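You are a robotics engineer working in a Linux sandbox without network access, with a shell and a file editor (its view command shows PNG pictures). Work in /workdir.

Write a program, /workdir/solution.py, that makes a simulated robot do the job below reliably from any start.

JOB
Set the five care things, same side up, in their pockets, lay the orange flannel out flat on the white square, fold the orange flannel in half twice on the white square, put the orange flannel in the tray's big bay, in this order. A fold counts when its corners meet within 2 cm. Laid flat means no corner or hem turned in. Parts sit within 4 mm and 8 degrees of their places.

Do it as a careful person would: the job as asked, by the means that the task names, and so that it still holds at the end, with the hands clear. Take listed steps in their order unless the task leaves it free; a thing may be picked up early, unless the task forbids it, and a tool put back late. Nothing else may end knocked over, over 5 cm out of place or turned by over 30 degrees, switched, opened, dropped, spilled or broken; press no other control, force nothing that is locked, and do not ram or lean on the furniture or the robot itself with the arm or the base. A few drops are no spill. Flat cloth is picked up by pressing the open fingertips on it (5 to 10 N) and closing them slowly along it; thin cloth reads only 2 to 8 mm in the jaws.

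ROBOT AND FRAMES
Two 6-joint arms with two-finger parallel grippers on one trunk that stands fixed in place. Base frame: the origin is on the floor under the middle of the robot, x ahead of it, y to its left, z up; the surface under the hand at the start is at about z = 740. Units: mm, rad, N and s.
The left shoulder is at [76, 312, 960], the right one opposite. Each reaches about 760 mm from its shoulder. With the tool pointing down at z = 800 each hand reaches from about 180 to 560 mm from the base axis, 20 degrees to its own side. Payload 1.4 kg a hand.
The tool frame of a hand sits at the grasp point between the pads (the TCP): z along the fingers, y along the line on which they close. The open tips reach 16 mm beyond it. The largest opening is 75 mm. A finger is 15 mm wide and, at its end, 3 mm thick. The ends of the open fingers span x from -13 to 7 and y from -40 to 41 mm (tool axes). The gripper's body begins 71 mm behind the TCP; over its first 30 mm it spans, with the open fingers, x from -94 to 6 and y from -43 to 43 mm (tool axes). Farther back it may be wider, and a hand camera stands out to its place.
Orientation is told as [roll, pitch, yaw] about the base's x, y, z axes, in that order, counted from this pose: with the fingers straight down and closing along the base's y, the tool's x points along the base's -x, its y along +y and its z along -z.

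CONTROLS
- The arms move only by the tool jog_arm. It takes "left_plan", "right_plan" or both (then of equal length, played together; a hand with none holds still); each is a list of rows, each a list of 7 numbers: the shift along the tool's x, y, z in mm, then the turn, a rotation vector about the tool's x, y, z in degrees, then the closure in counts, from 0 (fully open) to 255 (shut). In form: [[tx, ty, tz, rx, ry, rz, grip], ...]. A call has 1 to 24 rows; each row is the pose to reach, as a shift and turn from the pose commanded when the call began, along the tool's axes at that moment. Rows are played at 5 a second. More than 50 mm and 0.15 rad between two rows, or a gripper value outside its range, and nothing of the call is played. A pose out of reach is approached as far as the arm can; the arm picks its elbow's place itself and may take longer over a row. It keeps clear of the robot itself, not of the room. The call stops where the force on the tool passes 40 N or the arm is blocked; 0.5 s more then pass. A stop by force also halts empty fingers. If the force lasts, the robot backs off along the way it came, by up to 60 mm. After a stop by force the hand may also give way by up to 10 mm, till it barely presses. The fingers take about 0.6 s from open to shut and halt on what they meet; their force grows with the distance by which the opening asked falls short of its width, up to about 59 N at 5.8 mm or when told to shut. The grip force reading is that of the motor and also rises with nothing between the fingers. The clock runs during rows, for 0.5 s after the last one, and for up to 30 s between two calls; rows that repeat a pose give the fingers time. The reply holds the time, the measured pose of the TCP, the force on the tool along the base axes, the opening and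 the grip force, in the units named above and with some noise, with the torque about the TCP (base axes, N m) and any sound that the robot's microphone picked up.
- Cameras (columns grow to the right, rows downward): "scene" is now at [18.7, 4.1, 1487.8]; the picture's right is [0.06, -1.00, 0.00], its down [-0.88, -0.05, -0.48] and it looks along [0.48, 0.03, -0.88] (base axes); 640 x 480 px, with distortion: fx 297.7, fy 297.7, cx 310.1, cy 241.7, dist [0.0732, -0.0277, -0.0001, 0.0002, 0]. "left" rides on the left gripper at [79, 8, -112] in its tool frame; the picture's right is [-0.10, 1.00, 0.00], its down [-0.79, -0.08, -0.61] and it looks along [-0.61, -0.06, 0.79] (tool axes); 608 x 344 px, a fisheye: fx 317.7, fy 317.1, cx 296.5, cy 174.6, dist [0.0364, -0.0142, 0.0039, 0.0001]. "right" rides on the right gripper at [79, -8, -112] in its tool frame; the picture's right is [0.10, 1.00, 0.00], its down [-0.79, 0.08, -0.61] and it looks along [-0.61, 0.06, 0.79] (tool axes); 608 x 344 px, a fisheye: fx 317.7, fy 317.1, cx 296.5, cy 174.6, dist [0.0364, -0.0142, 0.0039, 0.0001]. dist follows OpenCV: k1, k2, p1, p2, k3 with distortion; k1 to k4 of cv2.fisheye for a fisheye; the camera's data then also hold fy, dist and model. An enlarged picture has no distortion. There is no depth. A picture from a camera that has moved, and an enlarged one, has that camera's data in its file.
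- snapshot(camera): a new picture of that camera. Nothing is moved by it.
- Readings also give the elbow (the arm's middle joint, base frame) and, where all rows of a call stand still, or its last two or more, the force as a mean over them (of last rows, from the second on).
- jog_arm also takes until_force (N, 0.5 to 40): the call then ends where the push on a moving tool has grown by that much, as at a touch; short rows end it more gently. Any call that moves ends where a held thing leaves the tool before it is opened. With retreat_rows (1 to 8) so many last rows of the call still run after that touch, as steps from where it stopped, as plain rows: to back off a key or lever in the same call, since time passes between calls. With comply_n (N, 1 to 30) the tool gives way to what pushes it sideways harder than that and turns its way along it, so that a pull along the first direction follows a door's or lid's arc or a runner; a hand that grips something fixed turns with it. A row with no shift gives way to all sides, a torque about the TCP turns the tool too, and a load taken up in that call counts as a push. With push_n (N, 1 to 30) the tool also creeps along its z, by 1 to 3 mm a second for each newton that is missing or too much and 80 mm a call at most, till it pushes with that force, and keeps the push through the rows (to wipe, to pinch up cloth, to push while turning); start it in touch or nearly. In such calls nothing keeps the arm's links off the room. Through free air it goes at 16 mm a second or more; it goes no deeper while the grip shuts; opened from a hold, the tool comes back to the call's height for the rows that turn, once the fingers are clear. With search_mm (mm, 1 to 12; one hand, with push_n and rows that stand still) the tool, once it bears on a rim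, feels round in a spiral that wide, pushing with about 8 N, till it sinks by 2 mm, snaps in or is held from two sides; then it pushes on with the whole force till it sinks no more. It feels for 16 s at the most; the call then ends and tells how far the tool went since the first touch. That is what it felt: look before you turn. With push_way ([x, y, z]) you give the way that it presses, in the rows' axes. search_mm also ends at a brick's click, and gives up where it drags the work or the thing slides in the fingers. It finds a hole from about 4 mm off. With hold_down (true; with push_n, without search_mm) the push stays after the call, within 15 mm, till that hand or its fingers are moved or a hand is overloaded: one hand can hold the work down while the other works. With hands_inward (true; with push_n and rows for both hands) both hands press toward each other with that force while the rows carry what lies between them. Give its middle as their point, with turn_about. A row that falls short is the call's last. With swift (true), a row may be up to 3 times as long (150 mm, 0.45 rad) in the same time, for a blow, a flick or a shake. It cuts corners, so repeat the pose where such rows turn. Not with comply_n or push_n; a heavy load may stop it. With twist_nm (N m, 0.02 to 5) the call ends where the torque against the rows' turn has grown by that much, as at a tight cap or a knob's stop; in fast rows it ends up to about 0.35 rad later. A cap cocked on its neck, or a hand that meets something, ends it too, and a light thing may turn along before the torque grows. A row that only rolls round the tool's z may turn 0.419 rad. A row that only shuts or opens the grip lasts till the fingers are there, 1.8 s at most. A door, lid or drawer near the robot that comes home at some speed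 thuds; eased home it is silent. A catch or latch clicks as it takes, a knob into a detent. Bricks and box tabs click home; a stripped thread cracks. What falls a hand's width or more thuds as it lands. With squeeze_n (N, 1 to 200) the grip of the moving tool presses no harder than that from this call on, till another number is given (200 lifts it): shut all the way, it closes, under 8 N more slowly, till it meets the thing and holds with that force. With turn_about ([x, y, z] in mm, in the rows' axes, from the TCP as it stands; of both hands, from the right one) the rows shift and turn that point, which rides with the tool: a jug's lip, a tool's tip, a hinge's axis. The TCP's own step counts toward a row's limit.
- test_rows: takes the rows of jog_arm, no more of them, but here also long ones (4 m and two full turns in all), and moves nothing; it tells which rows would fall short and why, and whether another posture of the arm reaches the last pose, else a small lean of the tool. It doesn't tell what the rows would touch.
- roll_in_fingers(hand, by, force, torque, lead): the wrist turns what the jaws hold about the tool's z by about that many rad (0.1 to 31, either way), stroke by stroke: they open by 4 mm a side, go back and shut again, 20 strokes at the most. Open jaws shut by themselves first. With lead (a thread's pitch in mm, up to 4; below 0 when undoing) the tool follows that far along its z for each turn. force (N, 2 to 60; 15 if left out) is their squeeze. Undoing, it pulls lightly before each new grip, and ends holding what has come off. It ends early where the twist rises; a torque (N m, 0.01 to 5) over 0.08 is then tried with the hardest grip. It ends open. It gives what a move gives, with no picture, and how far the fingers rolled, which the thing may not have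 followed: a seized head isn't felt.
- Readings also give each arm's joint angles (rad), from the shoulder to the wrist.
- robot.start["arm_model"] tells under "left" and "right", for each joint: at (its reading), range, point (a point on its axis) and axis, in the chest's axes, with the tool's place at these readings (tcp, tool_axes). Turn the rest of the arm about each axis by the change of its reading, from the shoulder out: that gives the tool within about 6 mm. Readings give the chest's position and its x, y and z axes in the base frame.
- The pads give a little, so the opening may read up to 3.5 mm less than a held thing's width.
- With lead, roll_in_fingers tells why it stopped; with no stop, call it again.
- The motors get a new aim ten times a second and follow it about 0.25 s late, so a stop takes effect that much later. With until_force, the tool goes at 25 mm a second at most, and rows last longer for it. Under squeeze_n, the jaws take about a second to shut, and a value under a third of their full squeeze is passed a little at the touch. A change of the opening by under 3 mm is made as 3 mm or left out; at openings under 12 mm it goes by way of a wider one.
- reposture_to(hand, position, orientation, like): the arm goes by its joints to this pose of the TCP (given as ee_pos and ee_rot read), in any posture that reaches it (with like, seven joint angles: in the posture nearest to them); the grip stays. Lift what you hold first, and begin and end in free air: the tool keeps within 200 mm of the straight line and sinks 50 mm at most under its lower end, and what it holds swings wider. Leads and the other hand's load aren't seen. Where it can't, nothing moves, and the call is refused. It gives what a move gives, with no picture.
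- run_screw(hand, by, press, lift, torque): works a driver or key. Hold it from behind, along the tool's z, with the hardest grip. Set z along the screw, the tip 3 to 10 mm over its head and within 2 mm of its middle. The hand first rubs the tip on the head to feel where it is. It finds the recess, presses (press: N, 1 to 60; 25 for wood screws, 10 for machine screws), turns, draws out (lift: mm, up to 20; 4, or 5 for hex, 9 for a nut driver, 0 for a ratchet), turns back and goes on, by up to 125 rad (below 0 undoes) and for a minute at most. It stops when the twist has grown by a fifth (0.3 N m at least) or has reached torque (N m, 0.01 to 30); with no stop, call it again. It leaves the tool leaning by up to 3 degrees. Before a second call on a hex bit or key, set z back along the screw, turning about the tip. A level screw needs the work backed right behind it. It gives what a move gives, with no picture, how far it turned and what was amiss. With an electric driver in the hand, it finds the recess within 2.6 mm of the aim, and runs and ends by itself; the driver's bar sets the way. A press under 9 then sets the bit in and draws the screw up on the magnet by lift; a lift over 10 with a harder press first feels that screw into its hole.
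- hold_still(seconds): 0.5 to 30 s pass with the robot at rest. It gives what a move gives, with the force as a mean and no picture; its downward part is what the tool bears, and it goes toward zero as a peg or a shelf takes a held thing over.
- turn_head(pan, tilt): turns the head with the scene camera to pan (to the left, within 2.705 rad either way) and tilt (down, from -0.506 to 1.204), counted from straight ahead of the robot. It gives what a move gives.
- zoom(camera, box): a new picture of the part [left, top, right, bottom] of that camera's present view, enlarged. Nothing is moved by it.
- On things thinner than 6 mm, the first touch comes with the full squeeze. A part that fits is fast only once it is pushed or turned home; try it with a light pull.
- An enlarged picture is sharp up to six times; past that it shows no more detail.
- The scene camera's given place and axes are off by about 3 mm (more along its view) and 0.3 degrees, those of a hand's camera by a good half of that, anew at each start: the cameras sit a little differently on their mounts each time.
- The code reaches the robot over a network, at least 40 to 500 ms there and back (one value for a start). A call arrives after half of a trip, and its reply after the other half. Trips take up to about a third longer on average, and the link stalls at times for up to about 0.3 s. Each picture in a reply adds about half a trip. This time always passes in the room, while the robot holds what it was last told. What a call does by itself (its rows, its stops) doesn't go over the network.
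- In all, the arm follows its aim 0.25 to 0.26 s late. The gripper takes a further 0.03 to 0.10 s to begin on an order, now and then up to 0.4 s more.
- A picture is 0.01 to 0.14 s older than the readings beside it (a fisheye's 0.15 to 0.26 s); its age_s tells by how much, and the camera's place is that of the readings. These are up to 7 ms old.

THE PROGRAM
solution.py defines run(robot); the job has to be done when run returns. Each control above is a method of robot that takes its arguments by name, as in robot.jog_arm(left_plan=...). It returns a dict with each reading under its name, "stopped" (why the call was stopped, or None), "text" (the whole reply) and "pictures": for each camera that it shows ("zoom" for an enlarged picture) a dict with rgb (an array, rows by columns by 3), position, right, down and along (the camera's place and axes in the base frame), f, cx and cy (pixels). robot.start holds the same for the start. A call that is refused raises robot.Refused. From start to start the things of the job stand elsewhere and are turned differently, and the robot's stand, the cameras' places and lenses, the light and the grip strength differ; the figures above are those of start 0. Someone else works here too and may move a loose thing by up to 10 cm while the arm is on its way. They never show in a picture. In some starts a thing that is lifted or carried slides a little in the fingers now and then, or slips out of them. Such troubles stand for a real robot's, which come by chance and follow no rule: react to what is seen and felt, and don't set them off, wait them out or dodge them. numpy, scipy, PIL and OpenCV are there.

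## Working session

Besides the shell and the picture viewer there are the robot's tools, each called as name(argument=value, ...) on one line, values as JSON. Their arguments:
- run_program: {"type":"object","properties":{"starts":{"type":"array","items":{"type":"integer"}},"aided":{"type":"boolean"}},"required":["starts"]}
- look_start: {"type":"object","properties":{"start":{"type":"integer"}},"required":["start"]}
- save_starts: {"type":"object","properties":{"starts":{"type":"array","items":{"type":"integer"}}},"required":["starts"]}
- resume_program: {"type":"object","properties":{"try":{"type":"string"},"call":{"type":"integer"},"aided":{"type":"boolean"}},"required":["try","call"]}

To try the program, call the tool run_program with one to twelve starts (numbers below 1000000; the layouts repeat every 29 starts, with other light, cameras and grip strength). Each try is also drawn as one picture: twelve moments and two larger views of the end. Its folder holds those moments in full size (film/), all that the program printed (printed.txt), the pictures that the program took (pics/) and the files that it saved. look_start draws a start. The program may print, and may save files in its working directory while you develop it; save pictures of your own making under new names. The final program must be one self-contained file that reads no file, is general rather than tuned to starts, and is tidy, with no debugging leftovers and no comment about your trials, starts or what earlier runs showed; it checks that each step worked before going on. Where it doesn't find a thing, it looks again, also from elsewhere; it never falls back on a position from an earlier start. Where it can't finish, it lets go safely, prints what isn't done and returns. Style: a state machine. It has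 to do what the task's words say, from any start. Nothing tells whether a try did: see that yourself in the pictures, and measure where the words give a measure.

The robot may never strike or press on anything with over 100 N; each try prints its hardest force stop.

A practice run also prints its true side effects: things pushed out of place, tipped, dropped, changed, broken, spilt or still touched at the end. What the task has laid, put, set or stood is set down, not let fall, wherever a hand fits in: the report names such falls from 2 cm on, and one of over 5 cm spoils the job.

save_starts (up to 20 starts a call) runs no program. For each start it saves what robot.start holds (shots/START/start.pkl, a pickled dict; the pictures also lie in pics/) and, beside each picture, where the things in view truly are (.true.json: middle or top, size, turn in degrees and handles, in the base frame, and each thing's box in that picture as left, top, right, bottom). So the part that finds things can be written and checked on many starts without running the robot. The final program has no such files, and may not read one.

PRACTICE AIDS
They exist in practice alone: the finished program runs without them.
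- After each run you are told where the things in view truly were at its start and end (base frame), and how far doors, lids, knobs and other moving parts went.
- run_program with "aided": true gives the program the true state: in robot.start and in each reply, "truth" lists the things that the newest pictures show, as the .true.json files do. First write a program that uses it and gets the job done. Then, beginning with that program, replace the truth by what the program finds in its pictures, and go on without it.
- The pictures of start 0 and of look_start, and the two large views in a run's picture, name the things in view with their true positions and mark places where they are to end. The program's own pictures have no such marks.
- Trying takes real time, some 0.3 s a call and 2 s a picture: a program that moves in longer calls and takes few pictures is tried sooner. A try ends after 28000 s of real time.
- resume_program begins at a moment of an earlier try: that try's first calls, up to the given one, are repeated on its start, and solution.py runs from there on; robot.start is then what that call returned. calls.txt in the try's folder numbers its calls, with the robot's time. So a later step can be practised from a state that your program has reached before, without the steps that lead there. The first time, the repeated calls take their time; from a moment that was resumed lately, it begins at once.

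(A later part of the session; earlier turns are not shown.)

View /workdir/v/o.png

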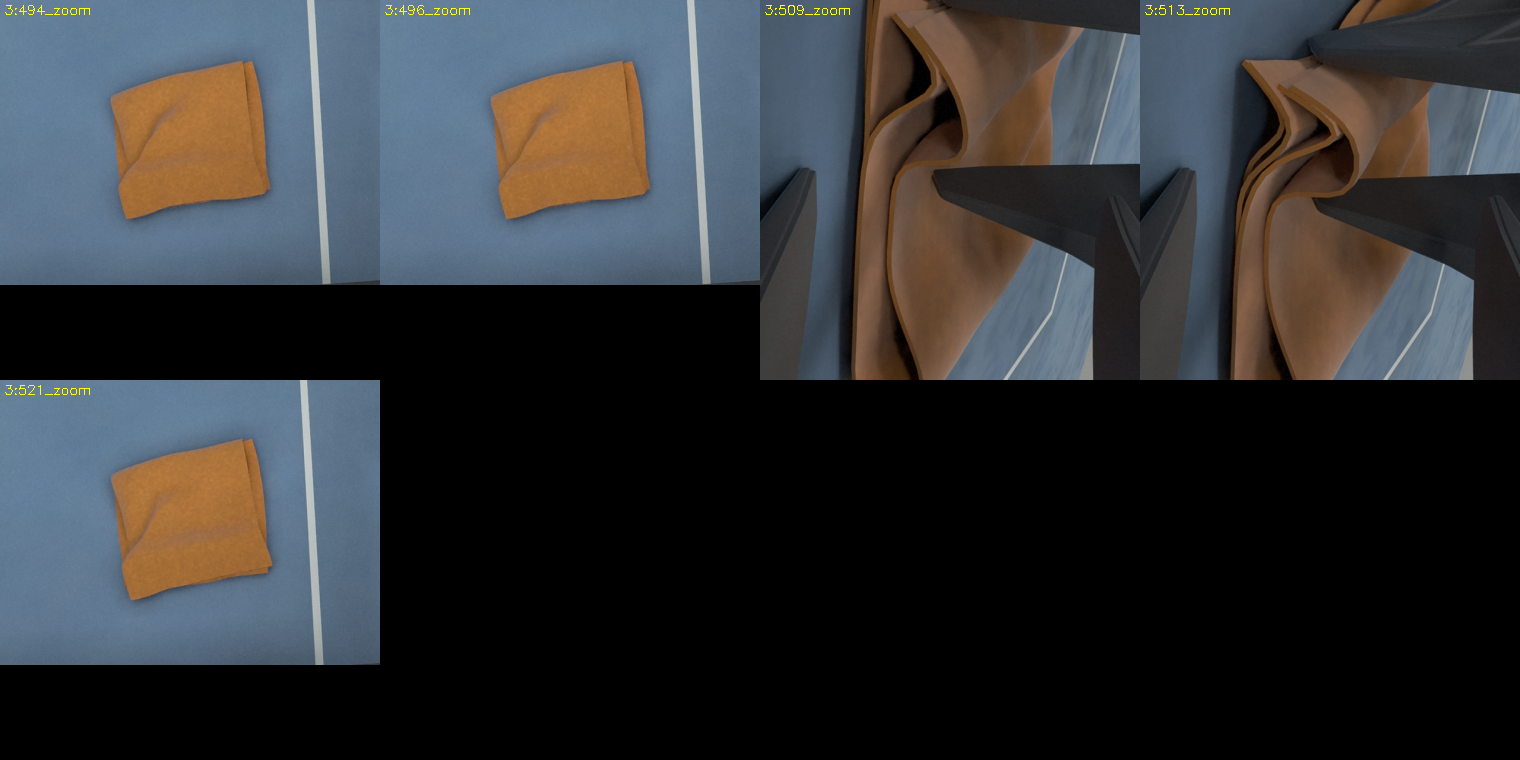

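```bash
cd /workdir; wc -l src/*.py; cat src/n_second.py
```

```text
   119 src/a_geom.py
    79 src/b_kin.py
   174 src/c_edges.py
   122 src/d_shapes.py
   309 src/e_arm.py
   186 src/f_scene.py
   372 src/g_plan.py
   123 src/h_survey.py
   174 src/i_hands.py
   213 src/j_porter.py
   103 src/k_flannel.py
   140 src/l_scoop.py
   251 src/m_folder.py
   258 src/n_second.py
   203 src/z_main.py
  2826 total
class HemWork(ClothWork):
    """Clamps hems that lie on each other at the flannel's right side, near a corner.

    GAPS: the openings through which the left hand gathers them, BACK from their edge; CANT: by how much it has to
    lean to stand on both the flannel and the table; FLAP: how far from the corner they are held; LEAST: the thickness
    that shows them to be caught."""

    GAPS, BACK, CANT, FLAP, LEAST = (68, 46, 38), 30.0, 0.055, 20.0, 1.85

    def bear_on(self, point, way, outward):
        """Press the left hand's open fingertips down, leaning along the way; the outward one stands on the table."""
        arm, tool = self.left, fingertips(point, 0, angle_of(way), 0.65)
        arm.grip, tool = counts(self.GAPS[0]), nudged(tool, [0, 0, 0, *(across(outward) * self.CANT)], point)
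        self.hands.travel({arm: shifted(tool, UP * 30)}, 4)
        self.hands.sight(arm, arm.picture(), rough=True)
        self.hands.press({arm: tool}, 3)
        for _ in range(3):
            note('borne', arm.force, arm.tip - point)  #D
            if arm.force[2] > 11:
                break
            arm.play([shifted(arm.aim, -(UP + way * 0.6) * (15 - arm.force[2]) * share) for share in (0.2, 0.4, 0.4, 0.4)])

    def gather(self, gap, outward):
        """Close the left hand's fingers by the outward one alone, which pushes the flannel's edge before it."""
        arm = self.left
        for _ in range(3):
            gaps = np.linspace(arm.opening, gap, 6)[[1, 2, 3, 4, 5, 5, 5]]
            stopped = arm.play([shifted(arm.aim, outward * (g - arm.opening) / 2) for g in gaps], [counts(g) for g in gaps])
            note('gathered', arm.opening, arm.tip, arm.force, stopped)  #D
            if not stopped or arm.opening < gap + 3:
                break

    def clamp_hems(self, flannel, corner, outside, side=-1):
        """The left hand, with one finger so far outside the corner, pushes the hems up into an arch. The right one
        slides a finger in, and along toward the corner."""
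        left, way = self.left, across(flannel.along)
        outward, corner = unit(flannel.along * Flannel.CORNERS[corner, 0]), flannel.corners[corner]
        hem = flannel.reach_from(corner - outward * 30, -way)
        edge = flannel.reach_from(hem + way * self.BACK, outward)
        scoop = Scoop.find(self.table, self.right, hem, way, side)
        if scoop is None:
            raise Trouble("the flannel is out of reach")
        self.bear_on(edge + outward * (outside - self.GAPS[0] / 2), -way, outward)
        for gap in self.GAPS[1:]:
            self.gather(gap, outward)
            hem = level(left.tip) - way * self.BACK
            if gap == self.GAPS[1]:
                scoop.touch_down(self.hands, hem - scoop.way * 20)
            door, height = scoop.opening_in(hem)
            if height > 7:
                scoop.enter(door, self.BACK - 12)
                break
        self.hands.lift_off([left], 45)
        if height <= 7:
            raise Trouble("the flannel's hems did not rise")
        if FILM: tipshot(scoop.arm, 60)  #D
        scoop.slide(level(scoop.tip) + outward * max(5.0, (corner - scoop.tip) @ outward - self.FLAP) + way * 8)
        if not scoop.clamp(self.LEAST):
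            raise Trouble("the flannel's hems were not caught")
        if FILM: tipshot(scoop.arm, 60)  #D
        return scoop


class SecondFold(HemWork):
    """Clamps both far corners of the doubled flannel and turns that end over, like a page, onto the near end."""

    def best_places(self):
        """Places on the square for the doubled flannel, first those at which the hands have most room."""
        middle = self.table.square[:3, 3]
        places = [level([np.clip(378, middle[0] - 30, middle[0] + 30), middle[1] + aside]) for aside in range(-45, 90, 10)]

        def awkwardness(place):
            scoops = [Scoop.find(self.table, self.right, place + [96, aside, 0], toward(math.pi / 2), -1, [0]) for aside in (-58, -70)]
            return math.inf if None in scoops else scoops[1].dip + abs(place[1] - 125) / 1000

        return sorted(places, key=awkwardness)

    def lies_ready(self, flannel, spare):
        """Whether it lies lengthwise, with room for the right hand at its hems."""
        corners = flannel.corners
        length = corners[1:3].mean(0) - corners[[0, 3]].mean(0)
        return (np.linalg.norm(length) > 200 and abs(angle_of(length)) < 0.13 + spare / 100
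                and np.linalg.norm(flannel.middle - self.best_places()[0]) < 25 + spare)

    def turn_strip(self, flannel):
        """Draw both ends round till it lies lengthwise, with the hems toward the right hand."""
        corners = flannel.corners
        length = max(corners[2:].mean(0) - corners[:2].mean(0), corners[1:3].mean(0) - corners[[0, 3]].mean(0), key=np.linalg.norm)
        holds = flannel.middle + np.outer([1, -1], length / 2 - unit(length) * 26)
        self.swing(holds, flannel.middle, self.best_places(), -angle_of(length))

    def clamp_crease(self, flannel, along):
        """The left hand clamps the crease near the far corner. Gives the scoop, and the flannel as it lay before."""
        way = across(along)
        crease = flannel.reach_from(flannel.corners[2] - along * self.FLAP, way)
        scoop = Scoop.find(self.table, self.left, crease, -way, 1)
        for depth in (18, 24, 30) if scoop else ():
            self.left.grip = counts(scoop.GAPE)
            self.hands.travel({self.left: scoop.pose(crease - scoop.way * 30, 30, opening=scoop.GAPE)}, 1, 45)
            flannel = self.look()
            crease = flannel.reach_from(flannel.corners[2] - along * self.FLAP, way)
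            scoop.touch_down(self.hands, crease - scoop.way * 18)
            scoop.slide(crease + scoop.way * depth)
            if scoop.clamp(1.0):
                return scoop, flannel
            self.let_go(self.left)
        raise Trouble("the flannel's crease was not caught")

    def page(self, scoop, start, end):
        """The poses in which a clamp goes over in an arch and turns upside down, as far as the arm allows."""
        arm, radius, tools = scoop.arm, np.linalg.norm(end - start) / 2, []
        options = sorted(itertools.product(np.arange(0, 0.6, 0.05), np.arange(0, 1.4, 0.1), (0, 0.1, -0.1, 0.2, -0.2, 0.3, -0.3)),
                         key=lambda option: np.sum((np.array(option) * [2, 1, 2.5]) ** 2))
        for angle in np.arange(1, 13) / 12 * math.pi:
            reach = radius * (1 - 0.1 * abs(math.sin(2 * angle))) - 6 * math.sin(angle)
            point = (start + end) / 2 - unit(end - start) * reach * math.cos(angle)
            height = 3 + 1.6 * angle + reach * math.sin(angle)
            for steeper, less, turn in options:
                tool = scoop.rolled(point, height, 0.52 - 0.3 * math.sin(angle) + steeper, arm.sign * (angle - less), turn)
                lowest = apply(tool, hand_points(5, 46))[:, 2].min() - TABLE - scoop.floor
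                if lowest > min(height - 6, 14) and hand_is_clear(self.table, arm, tool, 20, 19):
                    tools.append(tool)
                    if angle > 3 or abs(angle - 1.57) < 0.1: note('page', arm.side, steeper, less, turn)  #D
                    break
            else:
                raise Trouble("the flannel is out of reach")
        return tools

    def fold(self, flannel, inset):
        corners, along = flannel.corners, flannel.along
        way, width = across(along), np.linalg.norm(corners[3] - corners[0])
        hems = self.clamp_hems(flannel, 1, inset)
        crease, flannel = self.clamp_crease(flannel, along)
        flaps = [(corners[1] - hems.tip) @ along + 3, (flannel.corners[2] - crease.tip) @ along - 6]
        slack = width - 30 - (crease.tip - hems.tip) @ way
        self.left.move(crease.pose(level(crease.tip) + way * np.clip(slack, 0, 25), 4), step=6, rest=2)
        scoops = [hems, crease]
        starts = [level(scoop.tip) for scoop in scoops]
        note('flaps', width, slack, np.array(flaps), 'true', ((truly() - starts[0]) @ np.array([along, way]).T).round())  #D
        ends = [near + along * flap + way * depth for near, flap, depth in zip(flannel.corners[[0, 3]], flaps, (14, -16))]
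        ends[1] = ends[0] + unit(ends[1] - ends[0]) * np.linalg.norm(starts[1] - starts[0])
        pages = [self.page(scoop, start, end) for scoop, start, end in zip(scoops, starts, ends)]
        stations = [{self.right: first, self.left: second} for first, second in zip(*pages)]
        home = {arm: arm.tool for arm in stations[0]}
        try:
            self.carry(stations[:3], 14, 3)
            if hems.leaves_layer():
                raise Trouble("one of the flannel's hems was missed")
        except Trouble:
            self.hands.together({arm: [station[arm] for station in (stations[1], stations[0], home)] for arm in home}, 14, 2)
            raise
        self.carry(stations[3:], 14, 2)
        misses = {arm: apply(tool, TIP) - arm.tip for arm, tool in stations[-1].items()}
        play(self.hands.link, {arm: ([arm.within_limits(shifted(arm.aim, miss * s)) for s in (0.5, 1, 1, 1)], None) for arm, miss in misses.items()})
        note('held', *misses.values(), *[scoop.arm.tip - end for scoop, end in zip(scoops, ends)])  #D
        if FILM: snap(corners[[0, 3]].mean(0) + along * 50, 120)  #D
        self.let_go(*home)


class Stower(HemWork):
    """Takes the folded flannel with the right hand, and lays it in the tray's bay."""

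    CANT, FLAP, LEAST, ASIDE = 0.1, 26.0, 2.4, 26.0
    LIFT = ((8, 40, 0.6), (35, 90, 0.8), (60, 140, 1.0), (60, 195, 1.0))
    TOW = ((80, 195, 1.0), (80, 155, 1.0), (66, 125, 1.0), (38, 96, 0.9), (8, 66, 0.8), (-22, 38, 0.7), (-40, 19, 0.7), (-50, 11, 0.7))

    @classmethod
    def tow(cls, table, arm, aside=0.0, margin=11):
        """The side for the hand's camera and the poses that lay the hanging flannel in the bay; None if that is out of reach."""
        for turn, side, quarter in itertools.product((0, 0.15, -0.15, 0.3, -0.3), (-1, 1), (0, 1, -1)):
            scoop = Scoop(arm, wrap(yaw_of(table.tray), math.pi / 2) + quarter * math.pi / 2 + turn, side)
            tools = scoop.track(table, level(apply(table.tray, BAY_CENTRE)) + across(scoop.way) * aside, cls.TOW, margin)
            if tools:
                return side, tools
        return None

    @classmethod
    def reaches_bay(cls, table, arm, spare=12.0):
        """Whether the bay will be in reach, with some spare, when all things sit in their pockets."""
        full = copy.copy(table)
        full.tray = shifted(table.tray, toward(arm.bearing(table.tray[:3, 3])) * spare)
        full.things = [Thing(kind, full.pocket_pose(pocket), pocket) for kind in KINDS for pocket in kind.pockets]
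        return cls.tow(full, arm) is not None

    def way_in(self, aside=0.0):
        way = self.tow(self.table, self.right, aside) or self.tow(self.table, self.right, aside, 5)
        if way is None:
            raise Trouble("the bay is out of reach")
        return way

    def turn_packet(self, flannel, quarters):
        """Spin the flannel under the open left hand, and draw it to where the right hand has room at its side."""
        side = self.way_in()[0]

        def awkwardness(place):
            scoops = [Scoop.find(self.table, self.right, place + [0, aside, 0], toward(math.pi / 2), side, [0]) for aside in (-63, -78)]
            lifts = None not in scoops and scoops[0].track(self.table, place + [0, -43, 0], self.LIFT, 11)
            return scoops[1].dip + np.linalg.norm(place - level([355, 150])) / 1000 if lifts else math.inf

        places = sorted((level([x, y]) for x in (330, 355, 380) for y in range(120, 271, 30)), key=awkwardness)
        middle, turn = flannel.middle, quarters * math.pi / 2 - flannel.turn
        hold = unit(flannel.corners[0] - middle) * 12
        spins = ([fingertips(middle + (place - middle) * s + rot_z(turn * s) @ hold, 0, flannel.turn + yaw + turn * s)
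                  for s in np.linspace(0, 1, 7)] for place in places for yaw in (math.pi / 4, -math.pi / 4))
        spin = next((tools for tools in spins if all(hand_is_clear(self.table, self.left, tool, 75) for tool in tools)), None)
        if spin is None:
            raise Trouble("the flannel is out of reach")
        self.left.grip = counts(75)
        self.draw_along({self.left: spin}, 8)

    def pin(self, point, way):
        """Hold the flannel down with the left hand's fingertips, which lean along the way."""
        self.left.grip = counts(5)
        options = sorted(itertools.product((0, 0.3, 0.6, 0.9), (0.6, 0.45, 0.75, 0.3)), key=lambda option: option[0] + abs(option[1] - 0.6))
        tools = (fingertips(point, 0, angle_of(way) + turn, tilt) for turn, tilt in options)
        tool = next((tool for tool in tools if self.clear(self.left, tool) and self.clear(self.left, shifted(tool, UP * 50))), None)
        if tool is None:
            raise Trouble("the flannel is out of reach")
        self.hands.press({self.left: tool}, 4)

    def clamp_crease(self, flannel, depth, side):
        way = across(flannel.along)
        crease = flannel.reach_from(flannel.middle, -way)
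        scoop = Scoop.find(self.table, self.right, crease, way, side, (0, 0.1, -0.1, 0.2, -0.2))
        if scoop is None:
            raise Trouble("the flannel is out of reach")
        self.pin(crease + way * 40, -way)
        scoop.touch_down(self.hands, crease - scoop.way * 18)
        scoop.slide(crease + scoop.way * depth)
        self.hands.lift_off([self.left], 45)
        if not scoop.clamp(self.LEAST):
            raise Trouble("the flannel's crease was not caught")
        return scoop

    def stow(self, flannel, outside):
        side, tow = self.way_in(self.ASIDE)
        self.lay_in_bay(self.clamp_hems(flannel, 0, outside, side), tow)

    def lay_in_bay(self, scoop, tow):
        self.hands.park(self.left)
        lift = scoop.track(self.table, level(scoop.tip), self.LIFT, 5)
        if lift is None:
            raise Trouble("the flannel is out of reach")
        self.carry([{self.right: lift[0]}], 10, 3)
        if scoop.leaves_layer():
            raise Trouble("a layer of the flannel was missed")
        self.carry([{self.right: tool} for tool in lift[1:]], 14, 1)
        if FILM: snap(self.right.tip, 120)  #D
        self.carry([{self.right: tow[0]}], 22, 5)
        self.carry([{self.right: tool} for tool in tow[1:]], 10, 2)
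        if FILM: snap(self.right.tip, 140)  #D
        self.let_go(self.right)

    def out_of_bay(self, flannel):
        """The shift that would bring all of the flannel inside the bay's walls."""
        points = apply(inverse(self.table.tray), flannel.view.on_plane(flannel.pixels, TABLE + BAY_FLOOR + 8)) - BAY_CENTRE
        beyond = np.maximum(np.array([points.max(0), -points.min(0)])[:, :2] - np.array(BAY_SIZE) / 2, 0)
        return self.table.tray[:3, :2] @ (beyond[1] - beyond[0])
```

```bash
cd /workdir; cat src/z_main.py; cat dev/c2.py; cat dev/mk.sh; cat dev/log0.py; cat dev/main.py
```

```text
class Stuck(Exception):
    """The job can't be finished."""


class Job:
    """The state machine. Each state is a method that gives the next state, or None at the end."""

    STEPS = ("set the care things in their pockets", "lay the flannel out flat", "fold the flannel once",
             "fold the flannel again", "put the flannel in the bay", "put the tray back")
    VIEWS = ((0.0, 1.1), (0.25, 1.0), (-0.25, 1.0), (0.0, 0.9), (0.1, 1.15), (-0.1, 1.05))

    def __init__(self, robot):
        self.link = Link(robot)
        self.head, self.hands = Head(self.link), Hands(self.link, None)
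        self.table = self.survey = self.step = self.flannel = self.tray_before = None
        self.done, self.counts, self.drawn, self.retry = 0, collections.Counter(), np.zeros(3), self.find

    def count(self, what, limit, complaint):
        """Count one more try at something; gives the number of earlier ones."""
        self.counts[what] += 1
        if self.counts[what] > limit:
            raise Stuck(complaint)
        return self.counts[what] - 1

    def run(self, state=None):
        state = state or self.find
        while state:
            note('STATE', state.__name__, self.link.last['time_s'])  #D
            stage(self, state)  #D
            try:
                state = state()
            except (Trouble, self.link.robot.Refused) as trouble:
                note('TROUBLE', trouble)  #D
                print(f"Trouble: {trouble}.")
                state = self.look_elsewhere if isinstance(trouble, Missing) else self.recover
            except Stuck as reason:
                note('STUCK', reason)  #D
                print(f"Not done: {'; '.join(self.STEPS[self.done:])} ({reason}).")
                state = self.stop

    def recover(self):
        """Let go of the flannel after trouble, and take up the work from a new look."""
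        self.count("trouble", 25, "there was too much trouble")
        if self.table:
            ClothWork(self.hands, self.head).give_up()
        return self.retry

    def stop(self):
        with contextlib.suppress(Trouble, self.link.robot.Refused):
            if self.table:
                ClothWork(self.hands, self.head).give_up()
            self.hands.park()

    def look_elsewhere(self):
        """Turn the head another way, for something that is not to be seen."""
        self.recover()
        view = self.VIEWS[self.count("view", len(self.VIEWS), "something is not to be found")]
        self.hands.park()
        self.head.turn(*view, self.table and self.table.square)
        return self.retry

    def find(self):
        """Find the tray and the square, and let the arms learn their errors."""
        self.hands.park()
        self.table = self.hands.table = Table(*self.head.find_fixtures())
        self.survey = Survey(self.head, self.table)
        self.survey.all()
        for arm in self.hands.arms:
            self.hands.calibrate(arm)
        self.retry = self.look
        return self.plan

    def look(self):
        self.hands.park()
        self.survey.all()
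        if self.tray_before is not None:
            self.drawn += self.table.tray[:3, 3] - self.tray_before[:3, 3]
            self.tray_before = None
        return self.plan

    def plan(self):
        """Choose the next move with the care things or the tray."""
        self.count("plan", 36, "the care things do not get into their pockets")
        planner, right = Planner(self.table, self.hands.arms), self.hands.right
        things = sorted((thing for thing in self.table.things if not thing.pocket), key=lambda thing: KINDS.index(thing.kind.upright))
        if not things and len(self.table.things) < sum(len(kind.pockets) for kind in KINDS):
            raise Missing("a care thing is not to be seen")
        self.step = None
        if self.table.bay_empty and not Stower.reaches_bay(self.table, right):
            self.step = planner.draw_tray(lambda after: Stower.reaches_bay(after.table, right, 25))
        elif not things and (not self.table.bay_empty or Stower.reaches_bay(planner.with_tray_moved(-self.drawn).table, right, 25)):
            self.step = planner.tray_back(-self.drawn)
        self.step = self.step or planner.next_step(things)
        if self.step:
            self.hands.park(*[arm for arm in self.hands.arms if arm is not self.step.arm])
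            return self.carry if isinstance(self.step, Leg) else self.drag
        if things:
            self.count("no way", 2, "a care thing is out of reach")
            return self.look
        self.done = max(self.done, 1)
        return self.examine if self.table.bay_empty else self.finish

    def carry(self):
        leg = self.step
        note('LEG', leg.thing.kind.name, leg.arm.side, leg.grasps[0].tilt, leg.grasps[0].across, leg.pocket, leg.thing.T[:2, 3], leg.goal[:2, 3], leg.cost)  #D
        porter = Porter(self.hands, leg)
        try:
            porter.run()
        except Trouble as trouble:
            note('TROUBLE', trouble)  #D
            print(f"Trouble: {trouble}.")
            if porter.hold is None:
                self.table.mishaps.append((porter.origin[:2, 3], leg.headings[0]))
            porter.give_up()
        return self.look

    def drag(self):
        drag, table = self.step, self.table
        note('DRAG', drag.thing and drag.thing.kind.name, drag.on_top, drag.arm.side, drag.tool[:3, 3], drag.tool[:3, 2], drag.shift, drag.outcome[:2, 3])  #D
        if drag.thing:
            table.mishaps.append((drag.thing.T[:2, 3], None))
            drag.thing.sure = False
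        else:
            self.tray_before = table.tray
        if drag.on_top:
            self.hands.draw([drag], 5)
        else:
            self.hands.shove(drag)
        if drag.thing:
            drag.thing.T = drag.outcome
        else:
            table.move_tray(drag.outcome)
        return self.look

    def examine(self):
        """Look at the flannel, check by its shape how far it has got, and choose the next step."""
        self.retry = self.examine
        self.hands.park()
        flannel = self.flannel = ClothWork(self.hands, self.head).look()
        if self.done >= 3 and self.table.on_tray(flannel.middle):
            return self.check_bay
        if self.done >= 3 and flannel.is_folded(2):
            self.done = 4
            return self.stow if self.counts["spin"] else self.spin
        if self.done >= 2 and flannel.is_folded(1):
            self.done = 3
            return self.fold_again
        self.done = 1
        return self.spread

    def spread(self):
        spare = 8 * (self.count("spread", 20, "the flannel does not come to lie flat") >= 4)
        spreader = Spreader(self.hands, self.head)
        if not spreader.on_its_place(self.flannel, spare):
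            spreader.draw_to_place(self.flannel)
        elif not self.flannel.is_flat(8):
            spreader.stretch(self.flannel)
        else:
            self.done = 2
            return self.fold_once
        return self.examine

    def fold_once(self):
        tries = self.count("fold", 8, "the flannel is not pinched up evenly")
        FirstFold(self.hands, self.head).fold(self.flannel, (55, 50, 60, 46)[tries % 4], 10 + tries)
        return self.examine

    def fold_again(self):
        folder = SecondFold(self.hands, self.head)
        if folder.lies_ready(self.flannel, 6 * self.counts["turn"]):
            folder.fold(self.flannel, (37, 37, 44, 32)[self.count("fold again", 8, "the flannel's corners are not caught") % 4])
        else:
            self.count("turn", 6, "the flannel can't be turned")
            folder.turn_strip(self.flannel)
        return self.examine

    def spin(self):
        self.count("spin", 1, "")
        self.survey.tray()
        Stower(self.hands, self.head).turn_packet(self.flannel, -1)
        return self.examine

    def stow(self):
        tries = self.count("stow", 5, "the folded flannel is not caught")
        self.survey.tray()
        Stower(self.hands, self.head).stow(self.flannel, 22 + 3 * tries)
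        return self.examine

    def check_bay(self):
        self.survey.tray()
        shift = Stower(self.hands, self.head).out_of_bay(self.flannel)
        note('out of bay', shift)  #D
        self.done, self.table.bay_empty, self.retry = 5, False, self.look
        return self.look

    def finish(self):
        if np.linalg.norm(self.drawn) > 45:
            raise Stuck("no hand gets at the tray")
        print("The job is done.")


def run(robot):
    Job(robot).run()
@guarded
def run(robot):
    j=job_at(robot,'141_start3/ck_spin.pkl'); f=Stower(j.hands,j.head); FILM.append(1)
    try: f.stow(f.look(),8)
    except Trouble as t: note('TROUBLE',t); f.give_up()
    j.hands.park(); f.look()
#!/bin/bash
cd /workdir; (for f in src/[a-y]_*.py; do cat $f; echo; echo; done; for f in "$@"; do cat $f; echo; done) > solution.py
python3 -m py_compile solution.py
import pickle, io
LOG=[]; NOTES=[]
_call=Link.call
def _logged(self,name,**k):
    r=_call(self,name,**k)
    rec={a:b for a,b in r.items() if a!='pictures'}
    if r.get('pictures'):
        rec['pictures']={c:{a:b for a,b in p.items() if a!='rgb'} for c,p in r['pictures'].items()}
    LOG.append((name,k,rec))
    return r
Link.call=_logged
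def note(*a):
    NOTES.append(f'[{len(LOG)}] '+' '.join(str(np.round(x,2).tolist()) if isinstance(x,(np.ndarray,np.floating,float)) else str(x) for x in a))
def dump(robot,extra=None):
    open('notes.txt','w').write('\n'.join(NOTES)+'\n')
    pickle.dump(({a:b for a,b in robot.start.items() if a!='pictures'},LOG,extra),open('log.pkl','wb'))
def guarded(body):
    def run(robot):
        try: body(robot)
        except Exception:
            import traceback; note(traceback.format_exc()); print('EXC')
        finally: dump(robot)
    return run
def truth_of(r,name):
    return [t for t in r['truth'] if name in t['name']]
def last_truth():
    for n,k,r in LOG[::-1]:
        if r.get('truth') and r.get('pictures'): return r['truth']
def true_miss(p):
    t=last_truth()
    if not t: return ''
    key=p.kind.name.split()[-1]; tray=[x for x in t if 'care tray' in x['name']]
    c=[x for x in t if key in x['name'] and 'goal' not in x['name']]
    if not c or not tray: return 'no truth'
    T=flat_pose(*tray[0]['centre'][:2],math.radians(tray[0]['yaw']))
    m=min((apply(inverse(T),x['centre'])-[*p.leg.pocket,POCKET_FLOOR+p.kind.height/2] for x in c),key=np.linalg.norm)
    return 'TRUE '+str(m.round(1))
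def true_cloth():
    t=last_truth(); c=[x for x in t or [] if 'orange' in x['name'] and 'own_corners' in x]
    if not c: return ''
    C=np.array(c[0]['own_corners']); g=lambda i,j:(C[j]-C[i])[:2].round().astype(int).tolist()
    if np.linalg.norm(C[0]-C[2])<90: return f'TRUE2 max {max(np.linalg.norm(a-b) for a in C for b in C):.0f} rel {g(0,1)} {g(0,2)} {g(0,3)} at {C[0].round().tolist()}'
    if np.linalg.norm(C[0]-C[1])<70: return f'TRUE1 gaps {g(0,1)} {g(3,2)} at {C[[0,3]].round().tolist()}'
    return 'TRUE '+str(C[:,:2].round().astype(int).tolist())
JOB=[]; BASE=[0]
def checkpoint(name):
    job=JOB[0]; robot=job.link.robot; job.link.robot=None
    import sys,types
    class P(pickle.Pickler):
        def persistent_id(s,o):
            if isinstance(o,Kind): return ('kind',KINDS.index(o.upright),o.upright.lying.index(o) if o is not o.upright else -1)
        def reducer_override(s,o):
            if type(o).__name__ in globals() and globals()[type(o).__name__] is type(o) and hasattr(o,'__dict__') and type(o).__name__!='Rotation':
                return (types.SimpleNamespace,(),{**o.__dict__,'_cls':type(o).__name__})
            return NotImplemented
    P(open(f'ck_{name}.pkl','wb')).dump(job); job.link.robot=robot; note('checkpoint',name,BASE[0]+len(LOG))
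def resume(robot,path):
    import types
    class U(pickle.Unpickler):
        def persistent_load(s,p): return KINDS[p[1]] if p[2]<0 else KINDS[p[1]].lying[p[2]]
        def find_class(s,m,n): return Box if n=='SimpleNamespace' else super().find_class(m,n)
    class Box:
        def __setstate__(s,d): d=dict(d); c=globals().get(d.pop('_cls')); s.__dict__.update(d); c and setattr(s,'__class__',c)
    job=U(open(path,'rb')).load(); job.link.robot=robot; JOB[:]=[job]; return job
def snap(p,r=110):
    JOB[0].head.close_up([level(p)+[x,y,0] for x in (-r*.75,r*.75) for y in (-r,r)]); note('snap',true_cloth())
def variant(first):
    import glob,os
    return int(os.path.basename(sorted(glob.glob('/workdir/runs/*'))[-1])[:3])-first
def own():
    JOB[0].head.overview()
    return np.array([x for x in last_truth() if 'orange' in x['name'] and 'own_corners' in x][0]['own_corners'])
def tipshot(arm,r=40):
    v=arm.picture(); u=v.project(arm.tip[None])[0]
    JOB[0].link.call('zoom',camera=arm.side,box=[int(u[0]-r*4/3),int(u[1]-r),int(u[0]+r*4/3),int(u[1]+r)])
def let_go(self):
    L=self.left; L.set_opening(24,4,2); L.move(shifted(L.tool,[-22,0,6]),shifted(L.tool,[-25,0,50]),step=8); self.hands.park()
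FILM=[]
def resume_any(robot,pattern):
    import glob
    p=np.array(list(robot.start['pictures'].values())[0]['position']); best=None
    for path in glob.glob('/workdir/runs/'+pattern):
        j=resume(robot,path); d=np.linalg.norm((inverse(j.head.error)@j.head.wide.T)[:3,3]-p)
        if best is None or d<best[0]: best=(d,path)
    note('resumed',best[1][14:],best[0]); return resume(robot,best[1])
def peek(arm,p,r=80):
    v=arm.picture(); u=v.project(np.array(p)[None])[0]; u=np.clip(u,[r,r],[608-r,344-r])
    JOB[0].link.call('zoom',camera=arm.side,box=[int(u[0]-r),int(u[1]-r),int(u[0]+r),int(u[1]+r)])
def wall(arm,p,along,name,r=60):
    v=arm.picture(); u=v.project(np.array(p)[None]+UP*8)[0]; u=np.clip(u,[r,r],[608-r,344-r])
    z=View(JOB[0].link.call('zoom',camera=arm.side,box=[int(u[0]-r),int(u[1]-r),int(u[0]+r),int(u[1]+r)])['pictures']['zoom'])
    z.T=v.T@inverse(v.read@v.mount)@z.T
    G=p+np.arange(-36,36,.25)[None,:,None]*along+np.arange(26,-10,-.25)[:,None,None]*UP
    im=np.ascontiguousarray(from_above(z,z.rgb,G)); im[104,::20]=255; im[100:108,::40]=255; im[::4,144]=255
    cv2.imwrite(f'w_{name}.png',im[...,::-1])
def truly():
    t=[x for x in last_truth() or [] if 'orange' in x['name'] and 'own_corners' in x]
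    return np.array(t[0]['own_corners']) if t else np.zeros((4,3))
SEEN=set(); STOP=[]
class Halt(Exception): pass
def stage(job,state):
    n=state.__name__
    if n in ('spread','fold_once','fold_again','spin','stow') and n not in SEEN:
        SEEN.add(n); JOB[:]=[job]; keep=(job.retry,job.flannel,job.step); job.retry=job.flannel=job.step=None
        checkpoint(n); job.retry,job.flannel,job.step=keep
    if n in STOP: raise Halt(n)
def job_at(robot,pattern):
    j=resume_any(robot,pattern); j.retry=j.examine; return j
run=guarded(run)
```

```bash
cd /workdir; cat src/l_scoop.py; cat src/k_flannel.py
```

```text
def fingertips(point, height, yaw, tilt=0.0, lean=0.0):
    R = tool_axes(yaw, tilt, lean)
    return pose(R, level(point, height) - R @ TIP)


def hands_apart(one, other):
    """The gap between two shut hands at these poses."""
    return np.linalg.norm(apply(one, hand_points(5))[:, None] - apply(other, hand_points(5)), axis=-1).min()


def hand_is_clear(table, arm, tool, opening=5, margin=9):
    """Whether the arm reaches the pose, clear of the robot, and with the hand clear of all but the table and the flannel."""
    q = arm.easy_joints(tool, 0.52)
    if q is None or np.linalg.norm(np.maximum(arm.kin.chain(q)[1][3, ::2] - [PLATFORM_EDGE, PLATFORM_TOP], 0)) < 58:
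        return False
    points = np.maximum(apply(tool, hand_points(opening, 46)), [0, -np.inf, TABLE + BAY_FLOOR + margin + 1])
    return table.clearance(points, "cloth") > margin


def orange_at(view, points):
    """At which of the points of a grid a hand's camera sees the flannel."""
    colours = tints(view)
    return from_above(view, np.float32(colours[..., 0] - colours[..., 1]), points) > 0.9


class Scoop:
    """A hand that holds the flannel's edge flat, with one finger under it and one on it.

    heading: the way the fingers point; side: 1 with the hand's camera to the right of that, else -1;
    dip: how steeply they point down with the jaws open. As the jaws shut, they must point down more."""

    GAPE = 58.0

    def __init__(self, arm, heading, side, dip=0.33):
        self.arm, self.heading, self.side, self.dip = arm, heading, side, dip
        self.way, self.floor = toward(heading), 0.0

    @classmethod
    def find(cls, table, arm, point, way, side, turns=(0, 0.1, -0.1, 0.2, -0.2, 0.3, -0.3)):
        """A scoop that can slide under the flannel's edge at the point, as near as may be along the way; or None."""
        places = ((-20, 0, 0, cls.GAPE), (-20, 0, 30, cls.GAPE), (22, 10, 0, cls.GAPE), (22, -10, 0, cls.GAPE), (22, 0, 2, 3))
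        options = itertools.product((0.33, 0.38, 0.45, 0.53, 0.62, 0.72), turns)
        for dip, turn in sorted(options, key=lambda option: option[0] + abs(option[1]) / 2):
            scoop = cls(arm, angle_of(way) + turn, side, dip)
            if all(hand_is_clear(table, arm, scoop.pose(point + scoop.way * depth + across(way) * aside, height, opening=gap), gap)
                   for depth, aside, height, gap in places):
                return scoop
        return None

    def pose(self, point, height, dip=None, opening=3.0, turn=0.0):
        """The tool's pose with the lower fingertip over the point."""
        heading, dip = self.heading + turn, dip or self.dip + 0.18 * (1 - opening / self.GAPE)
        return fingertips(point + toward(heading) * math.sin(dip) * opening / 2, self.floor + height + math.cos(dip) * opening / 2,
                          heading + self.side * math.pi / 2, 0, self.side * (dip - math.pi / 2))

    def rolled(self, point, height, dip, roll, turn):
        """The pose of the shut jaws, rolled about the fingers."""
        tool = self.pose(point, height, dip, turn=turn)
        R = tool[:3, :3] @ rot_z(roll)
        return pose(R, apply(tool, TIP) - R @ TIP)

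    def track(self, table, point, stations, margin):
        """Clear poses of the shut jaws at stations on their way through the point (run, height, best dip); or None."""
        tools = []
        for run, height, best in stations:
            options = (self.pose(point + self.way * run, height, dip) for dip in sorted(np.arange(0.3, 1.3, 0.1), key=lambda dip: abs(dip - best)))
            tools.append(next((tool for tool in options if hand_is_clear(table, self.arm, tool, 12, margin)), None))
            if tools[-1] is None:
                return None
        return tools

    @property
    def tip(self):
        """The lower fingertip."""
        tips = apply(self.arm.tool, TIP + np.outer([-0.5, 0.5], [0, self.arm.opening, 0]))
        return tips[tips[:, 2].argmin()]

    def work_jaws(self, opening):
        """Open or close the jaws while the lower finger stays just over the table."""
        arm, gaps = self.arm, np.linspace(self.arm.opening, opening, 9)[[1, 2, 3, 4, 5, 6, 7, 8, 8]]
        heights = np.linspace(self.tip[2] - TABLE - self.floor, 2, 4)[[1, 2] + [3] * 7]
        tools = [self.pose(level(self.tip), height, opening=max(3.0, gap)) for height, gap in zip(heights, gaps)]
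        arm.play([arm.kin.forward(arm.need_joints(tool)) for tool in tools], [counts(gap) for gap in gaps])

    def touch_down(self, hands, point):
        """Set the lower fingertip on the table."""
        self.arm.grip = counts(self.GAPE)
        hands.press({self.arm: self.pose(point, 0, opening=self.GAPE)}, 2)
        self.floor = self.tip[2] - TABLE

    def slide(self, *points):
        """Slide the lower fingertip along the table; gives how far it lags behind the last point."""
        arm = self.arm
        stopped = arm.move(*[self.pose(point, 0, opening=arm.opening) for point in points], step=4, rest=2, push_n=2, push_way=arm.down())
        note('slid', stopped, self.floor, (self.tip - points[-1]) @ self.way, (self.tip - points[-1]) @ across(self.way), arm.force)  #D
        if FILM: tipshot(arm, 60)  #D
        if stopped:
            raise Trouble(stopped)
        return level(points[-1]) - level(self.tip)

    def enter(self, door, depth):
        """Slide the finger in at a point of the flannel's edge. It widens toward the side away from the camera."""
        door = door - across(self.way) * self.side * 3.5
        lag = self.slide(door - self.way * 16, door - self.way * 4)
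        self.slide(door + lag, door + lag + self.way * depth)

    def opening_in(self, edge):
        """The place near a point of the flannel's edge at which that stands highest off the table, and the height."""
        view, way, edge = self.arm.picture(), self.way, level(edge, self.floor)
        spots, heights, eye = np.arange(-36, 37.0), np.arange(-14, 26, 0.5), view.T[:3, 3]
        for _ in range(3):
            profile = heights[orange_at(view, edge + spots[:, None, None] * across(way) + heights[:, None] * UP).argmax(1)]
            if (profile > heights[0]).sum() < 20:
                raise Trouble("the flannel is not where it was")
            ray = edge + UP * np.percentile(profile[profile > heights[0]], 15) - eye
            edge = edge + way * ((eye + ray * (edge[2] - eye[2]) / ray[2] - edge) @ way)
        room = np.convolve(profile, np.ones(11) / 11, "same")
        best = np.where(np.abs(spots) < 11, room, -np.inf).argmax()
        note('opening', spots[best], room[best], profile[::4], (edge - self.tip) @ way)  #D
        if FILM: tipshot(self.arm, 60)  #D
        return edge + across(way) * spots[best], room[best]

    def clamp(self, least):
        """Shut the jaws just over the table; gives whether they hold cloth that is at least this thick."""
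        for attempt in range(3):
            if attempt:
                self.work_jaws(26)
            self.work_jaws(least + 5)
            self.arm.shut()
            if self.arm.opening < least + 5:
                break
        return self.arm.opening > least

    def leaves_layer(self):
        """Whether some of the flannel hangs or lies beneath the raised clamp."""
        view = self.arm.picture()
        orange = orange_at(view, apply(view.tool, [[[6, self.side * below, z] for below in range(7, 13)] for z in range(4, 15)]))
        note('beneath', orange.mean(), self.arm.opening)  #D
        if FILM: tipshot(self.arm, 70)  #D
        return orange.mean() > 0.3
def level(point, height=0.0):
    return np.array([point[0], point[1], TABLE + height])


def toward(angle):
    return rot_z(angle)[:, 0]


def angle_of(way):
    return math.atan2(way[1], way[0])


def across(way):
    """The level direction to the left of this one."""
    return np.cross(UP, way)


def enclosed(polygons):
    following = np.roll(polygons, -1, -2)
    return 0.5 * (polygons[..., 0] * following[..., 1] - polygons[..., 1] * following[..., 0]).sum(-1)


class Flannel:
    """The flannel as one picture shows it.

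    outline: its edge, laid on the table, and pixels: where that shows;
    corners: the four that span most of it, near right, far right, far left and near left."""

    SIDE = 252.0
    CORNERS = np.array([[-1, -1, 0], [1, -1, 0], [1, 1, 0], [-1, 1, 0]]) / 2

    def __init__(self, view, height=1.5):
        self.view, mask = view, cloth_mask(view)
        contours = cv2.findContours(cv2.morphologyEx(mask, cv2.MORPH_OPEN, np.ones((3, 3))), cv2.RETR_EXTERNAL, cv2.CHAIN_APPROX_NONE)[0]
        contours = sorted((c[:, 0].astype(float) for c in contours if len(c) > 120), key=len, reverse=True)
        if not contours:
            raise Missing("the flannel is not to be seen")
        colours = tints(view)
        grey = np.uint8((colours[..., 1] < -0.13) & (colours[..., 2] < 0) & (mask == 0)) * 255
        hidden = cv2.morphologyEx(grey, cv2.MORPH_OPEN, np.ones((7, 7))) | getattr(view, "hidden", 0)
        pixels = np.vstack(contours)
        self.seen = view.inside(pixels, 3) & (sample(cv2.dilate(hidden, np.ones((9, 9))), pixels) == 0)
        self.points = view.on_plane(pixels, TABLE + height) - UP * height
        self.outline, self.pixels = self.points[:len(contours[0])], contours[0]
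        self.area = abs(enclosed(self.outline))
        self.corners = self.widest_corners()
        self.middle = self.corners.mean(0)

    def widest_corners(self):
        hull = cv2.approxPolyDP(cv2.convexHull(np.float32(self.outline[:, :2])), 0.8, True)[:, 0].astype(float)
        if len(hull) < 4:
            raise Missing("the flannel is not to be seen")
        quads = hull[np.array(list(itertools.combinations(range(len(hull)), 4)))]
        quad = quads[np.abs(enclosed(quads)).argmax()]
        quad = quad if enclosed(quad) > 0 else quad[::-1]
        quad = max((np.roll(quad, i, 0) for i in range(4)), key=lambda q: (q * self.CORNERS[:, :2]).sum())
        return np.array([level(corner) for corner in quad])

    def corner(self, near, outward, reach=30.0):
        """The corner near a point that sticks out in the given direction; None if it doesn't show."""
        close = np.linalg.norm(self.points - near, axis=1) < reach
        best = np.where(close, self.points @ outward, -np.inf).argmax()
        found = close[best] and self.seen[best] and np.linalg.norm(self.points[best] - near) < reach - 3
        return self.points[best] if found else None

    def reach_from(self, point, way):
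        """Where a line from the point along the way meets the outline."""
        offsets = self.outline - point
        near = np.abs(offsets @ across(way)) < 8
        if not near.any():
            raise Trouble("the flannel is not where it was")
        return point + way * (offsets[near] @ way).max()

    @property
    def outward(self):
        """For each corner, the way in which it points."""
        corners = self.corners
        return np.array([unit(unit(corners[i] - corners[i - 1]) + unit(corners[i] - corners[i - 3])) for i in range(4)])

    @property
    def along(self):
        """The way from its near side to its far side."""
        return unit(self.corners[1:3].sum(0) - self.corners[[0, 3]].sum(0))

    @property
    def turn(self):
        offsets = self.corners - self.middle
        return math.atan2(np.cross(self.CORNERS, offsets)[:, 2].sum(), (self.CORNERS * offsets).sum())

    def slack(self, pair):
        """By how much two corners lie nearer to each other than those of the flat flannel."""
        return np.linalg.norm(np.diff(self.CORNERS[pair], axis=0)) * self.SIDE - np.linalg.norm(np.diff(self.corners[pair], axis=0))

    def is_flat(self, slack):
        """Whether it lies spread out, short of its full size by no more than the slack."""
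        pairs = itertools.combinations(range(4), 2)
        return max(self.slack(list(pair)) for pair in pairs) < slack and self.area > (self.SIDE - slack) ** 2

    def is_folded(self, times):
        """Whether it has the size of the flannel folded in half so many times, with the corners on each other."""
        sides = np.linalg.norm(self.corners - np.roll(self.corners, 1, 0), axis=1)
        sides = np.sort(sides) - self.SIDE / np.array([2, 2, times, times])
        return -24 < sides.min() and sides.max() < 16
```

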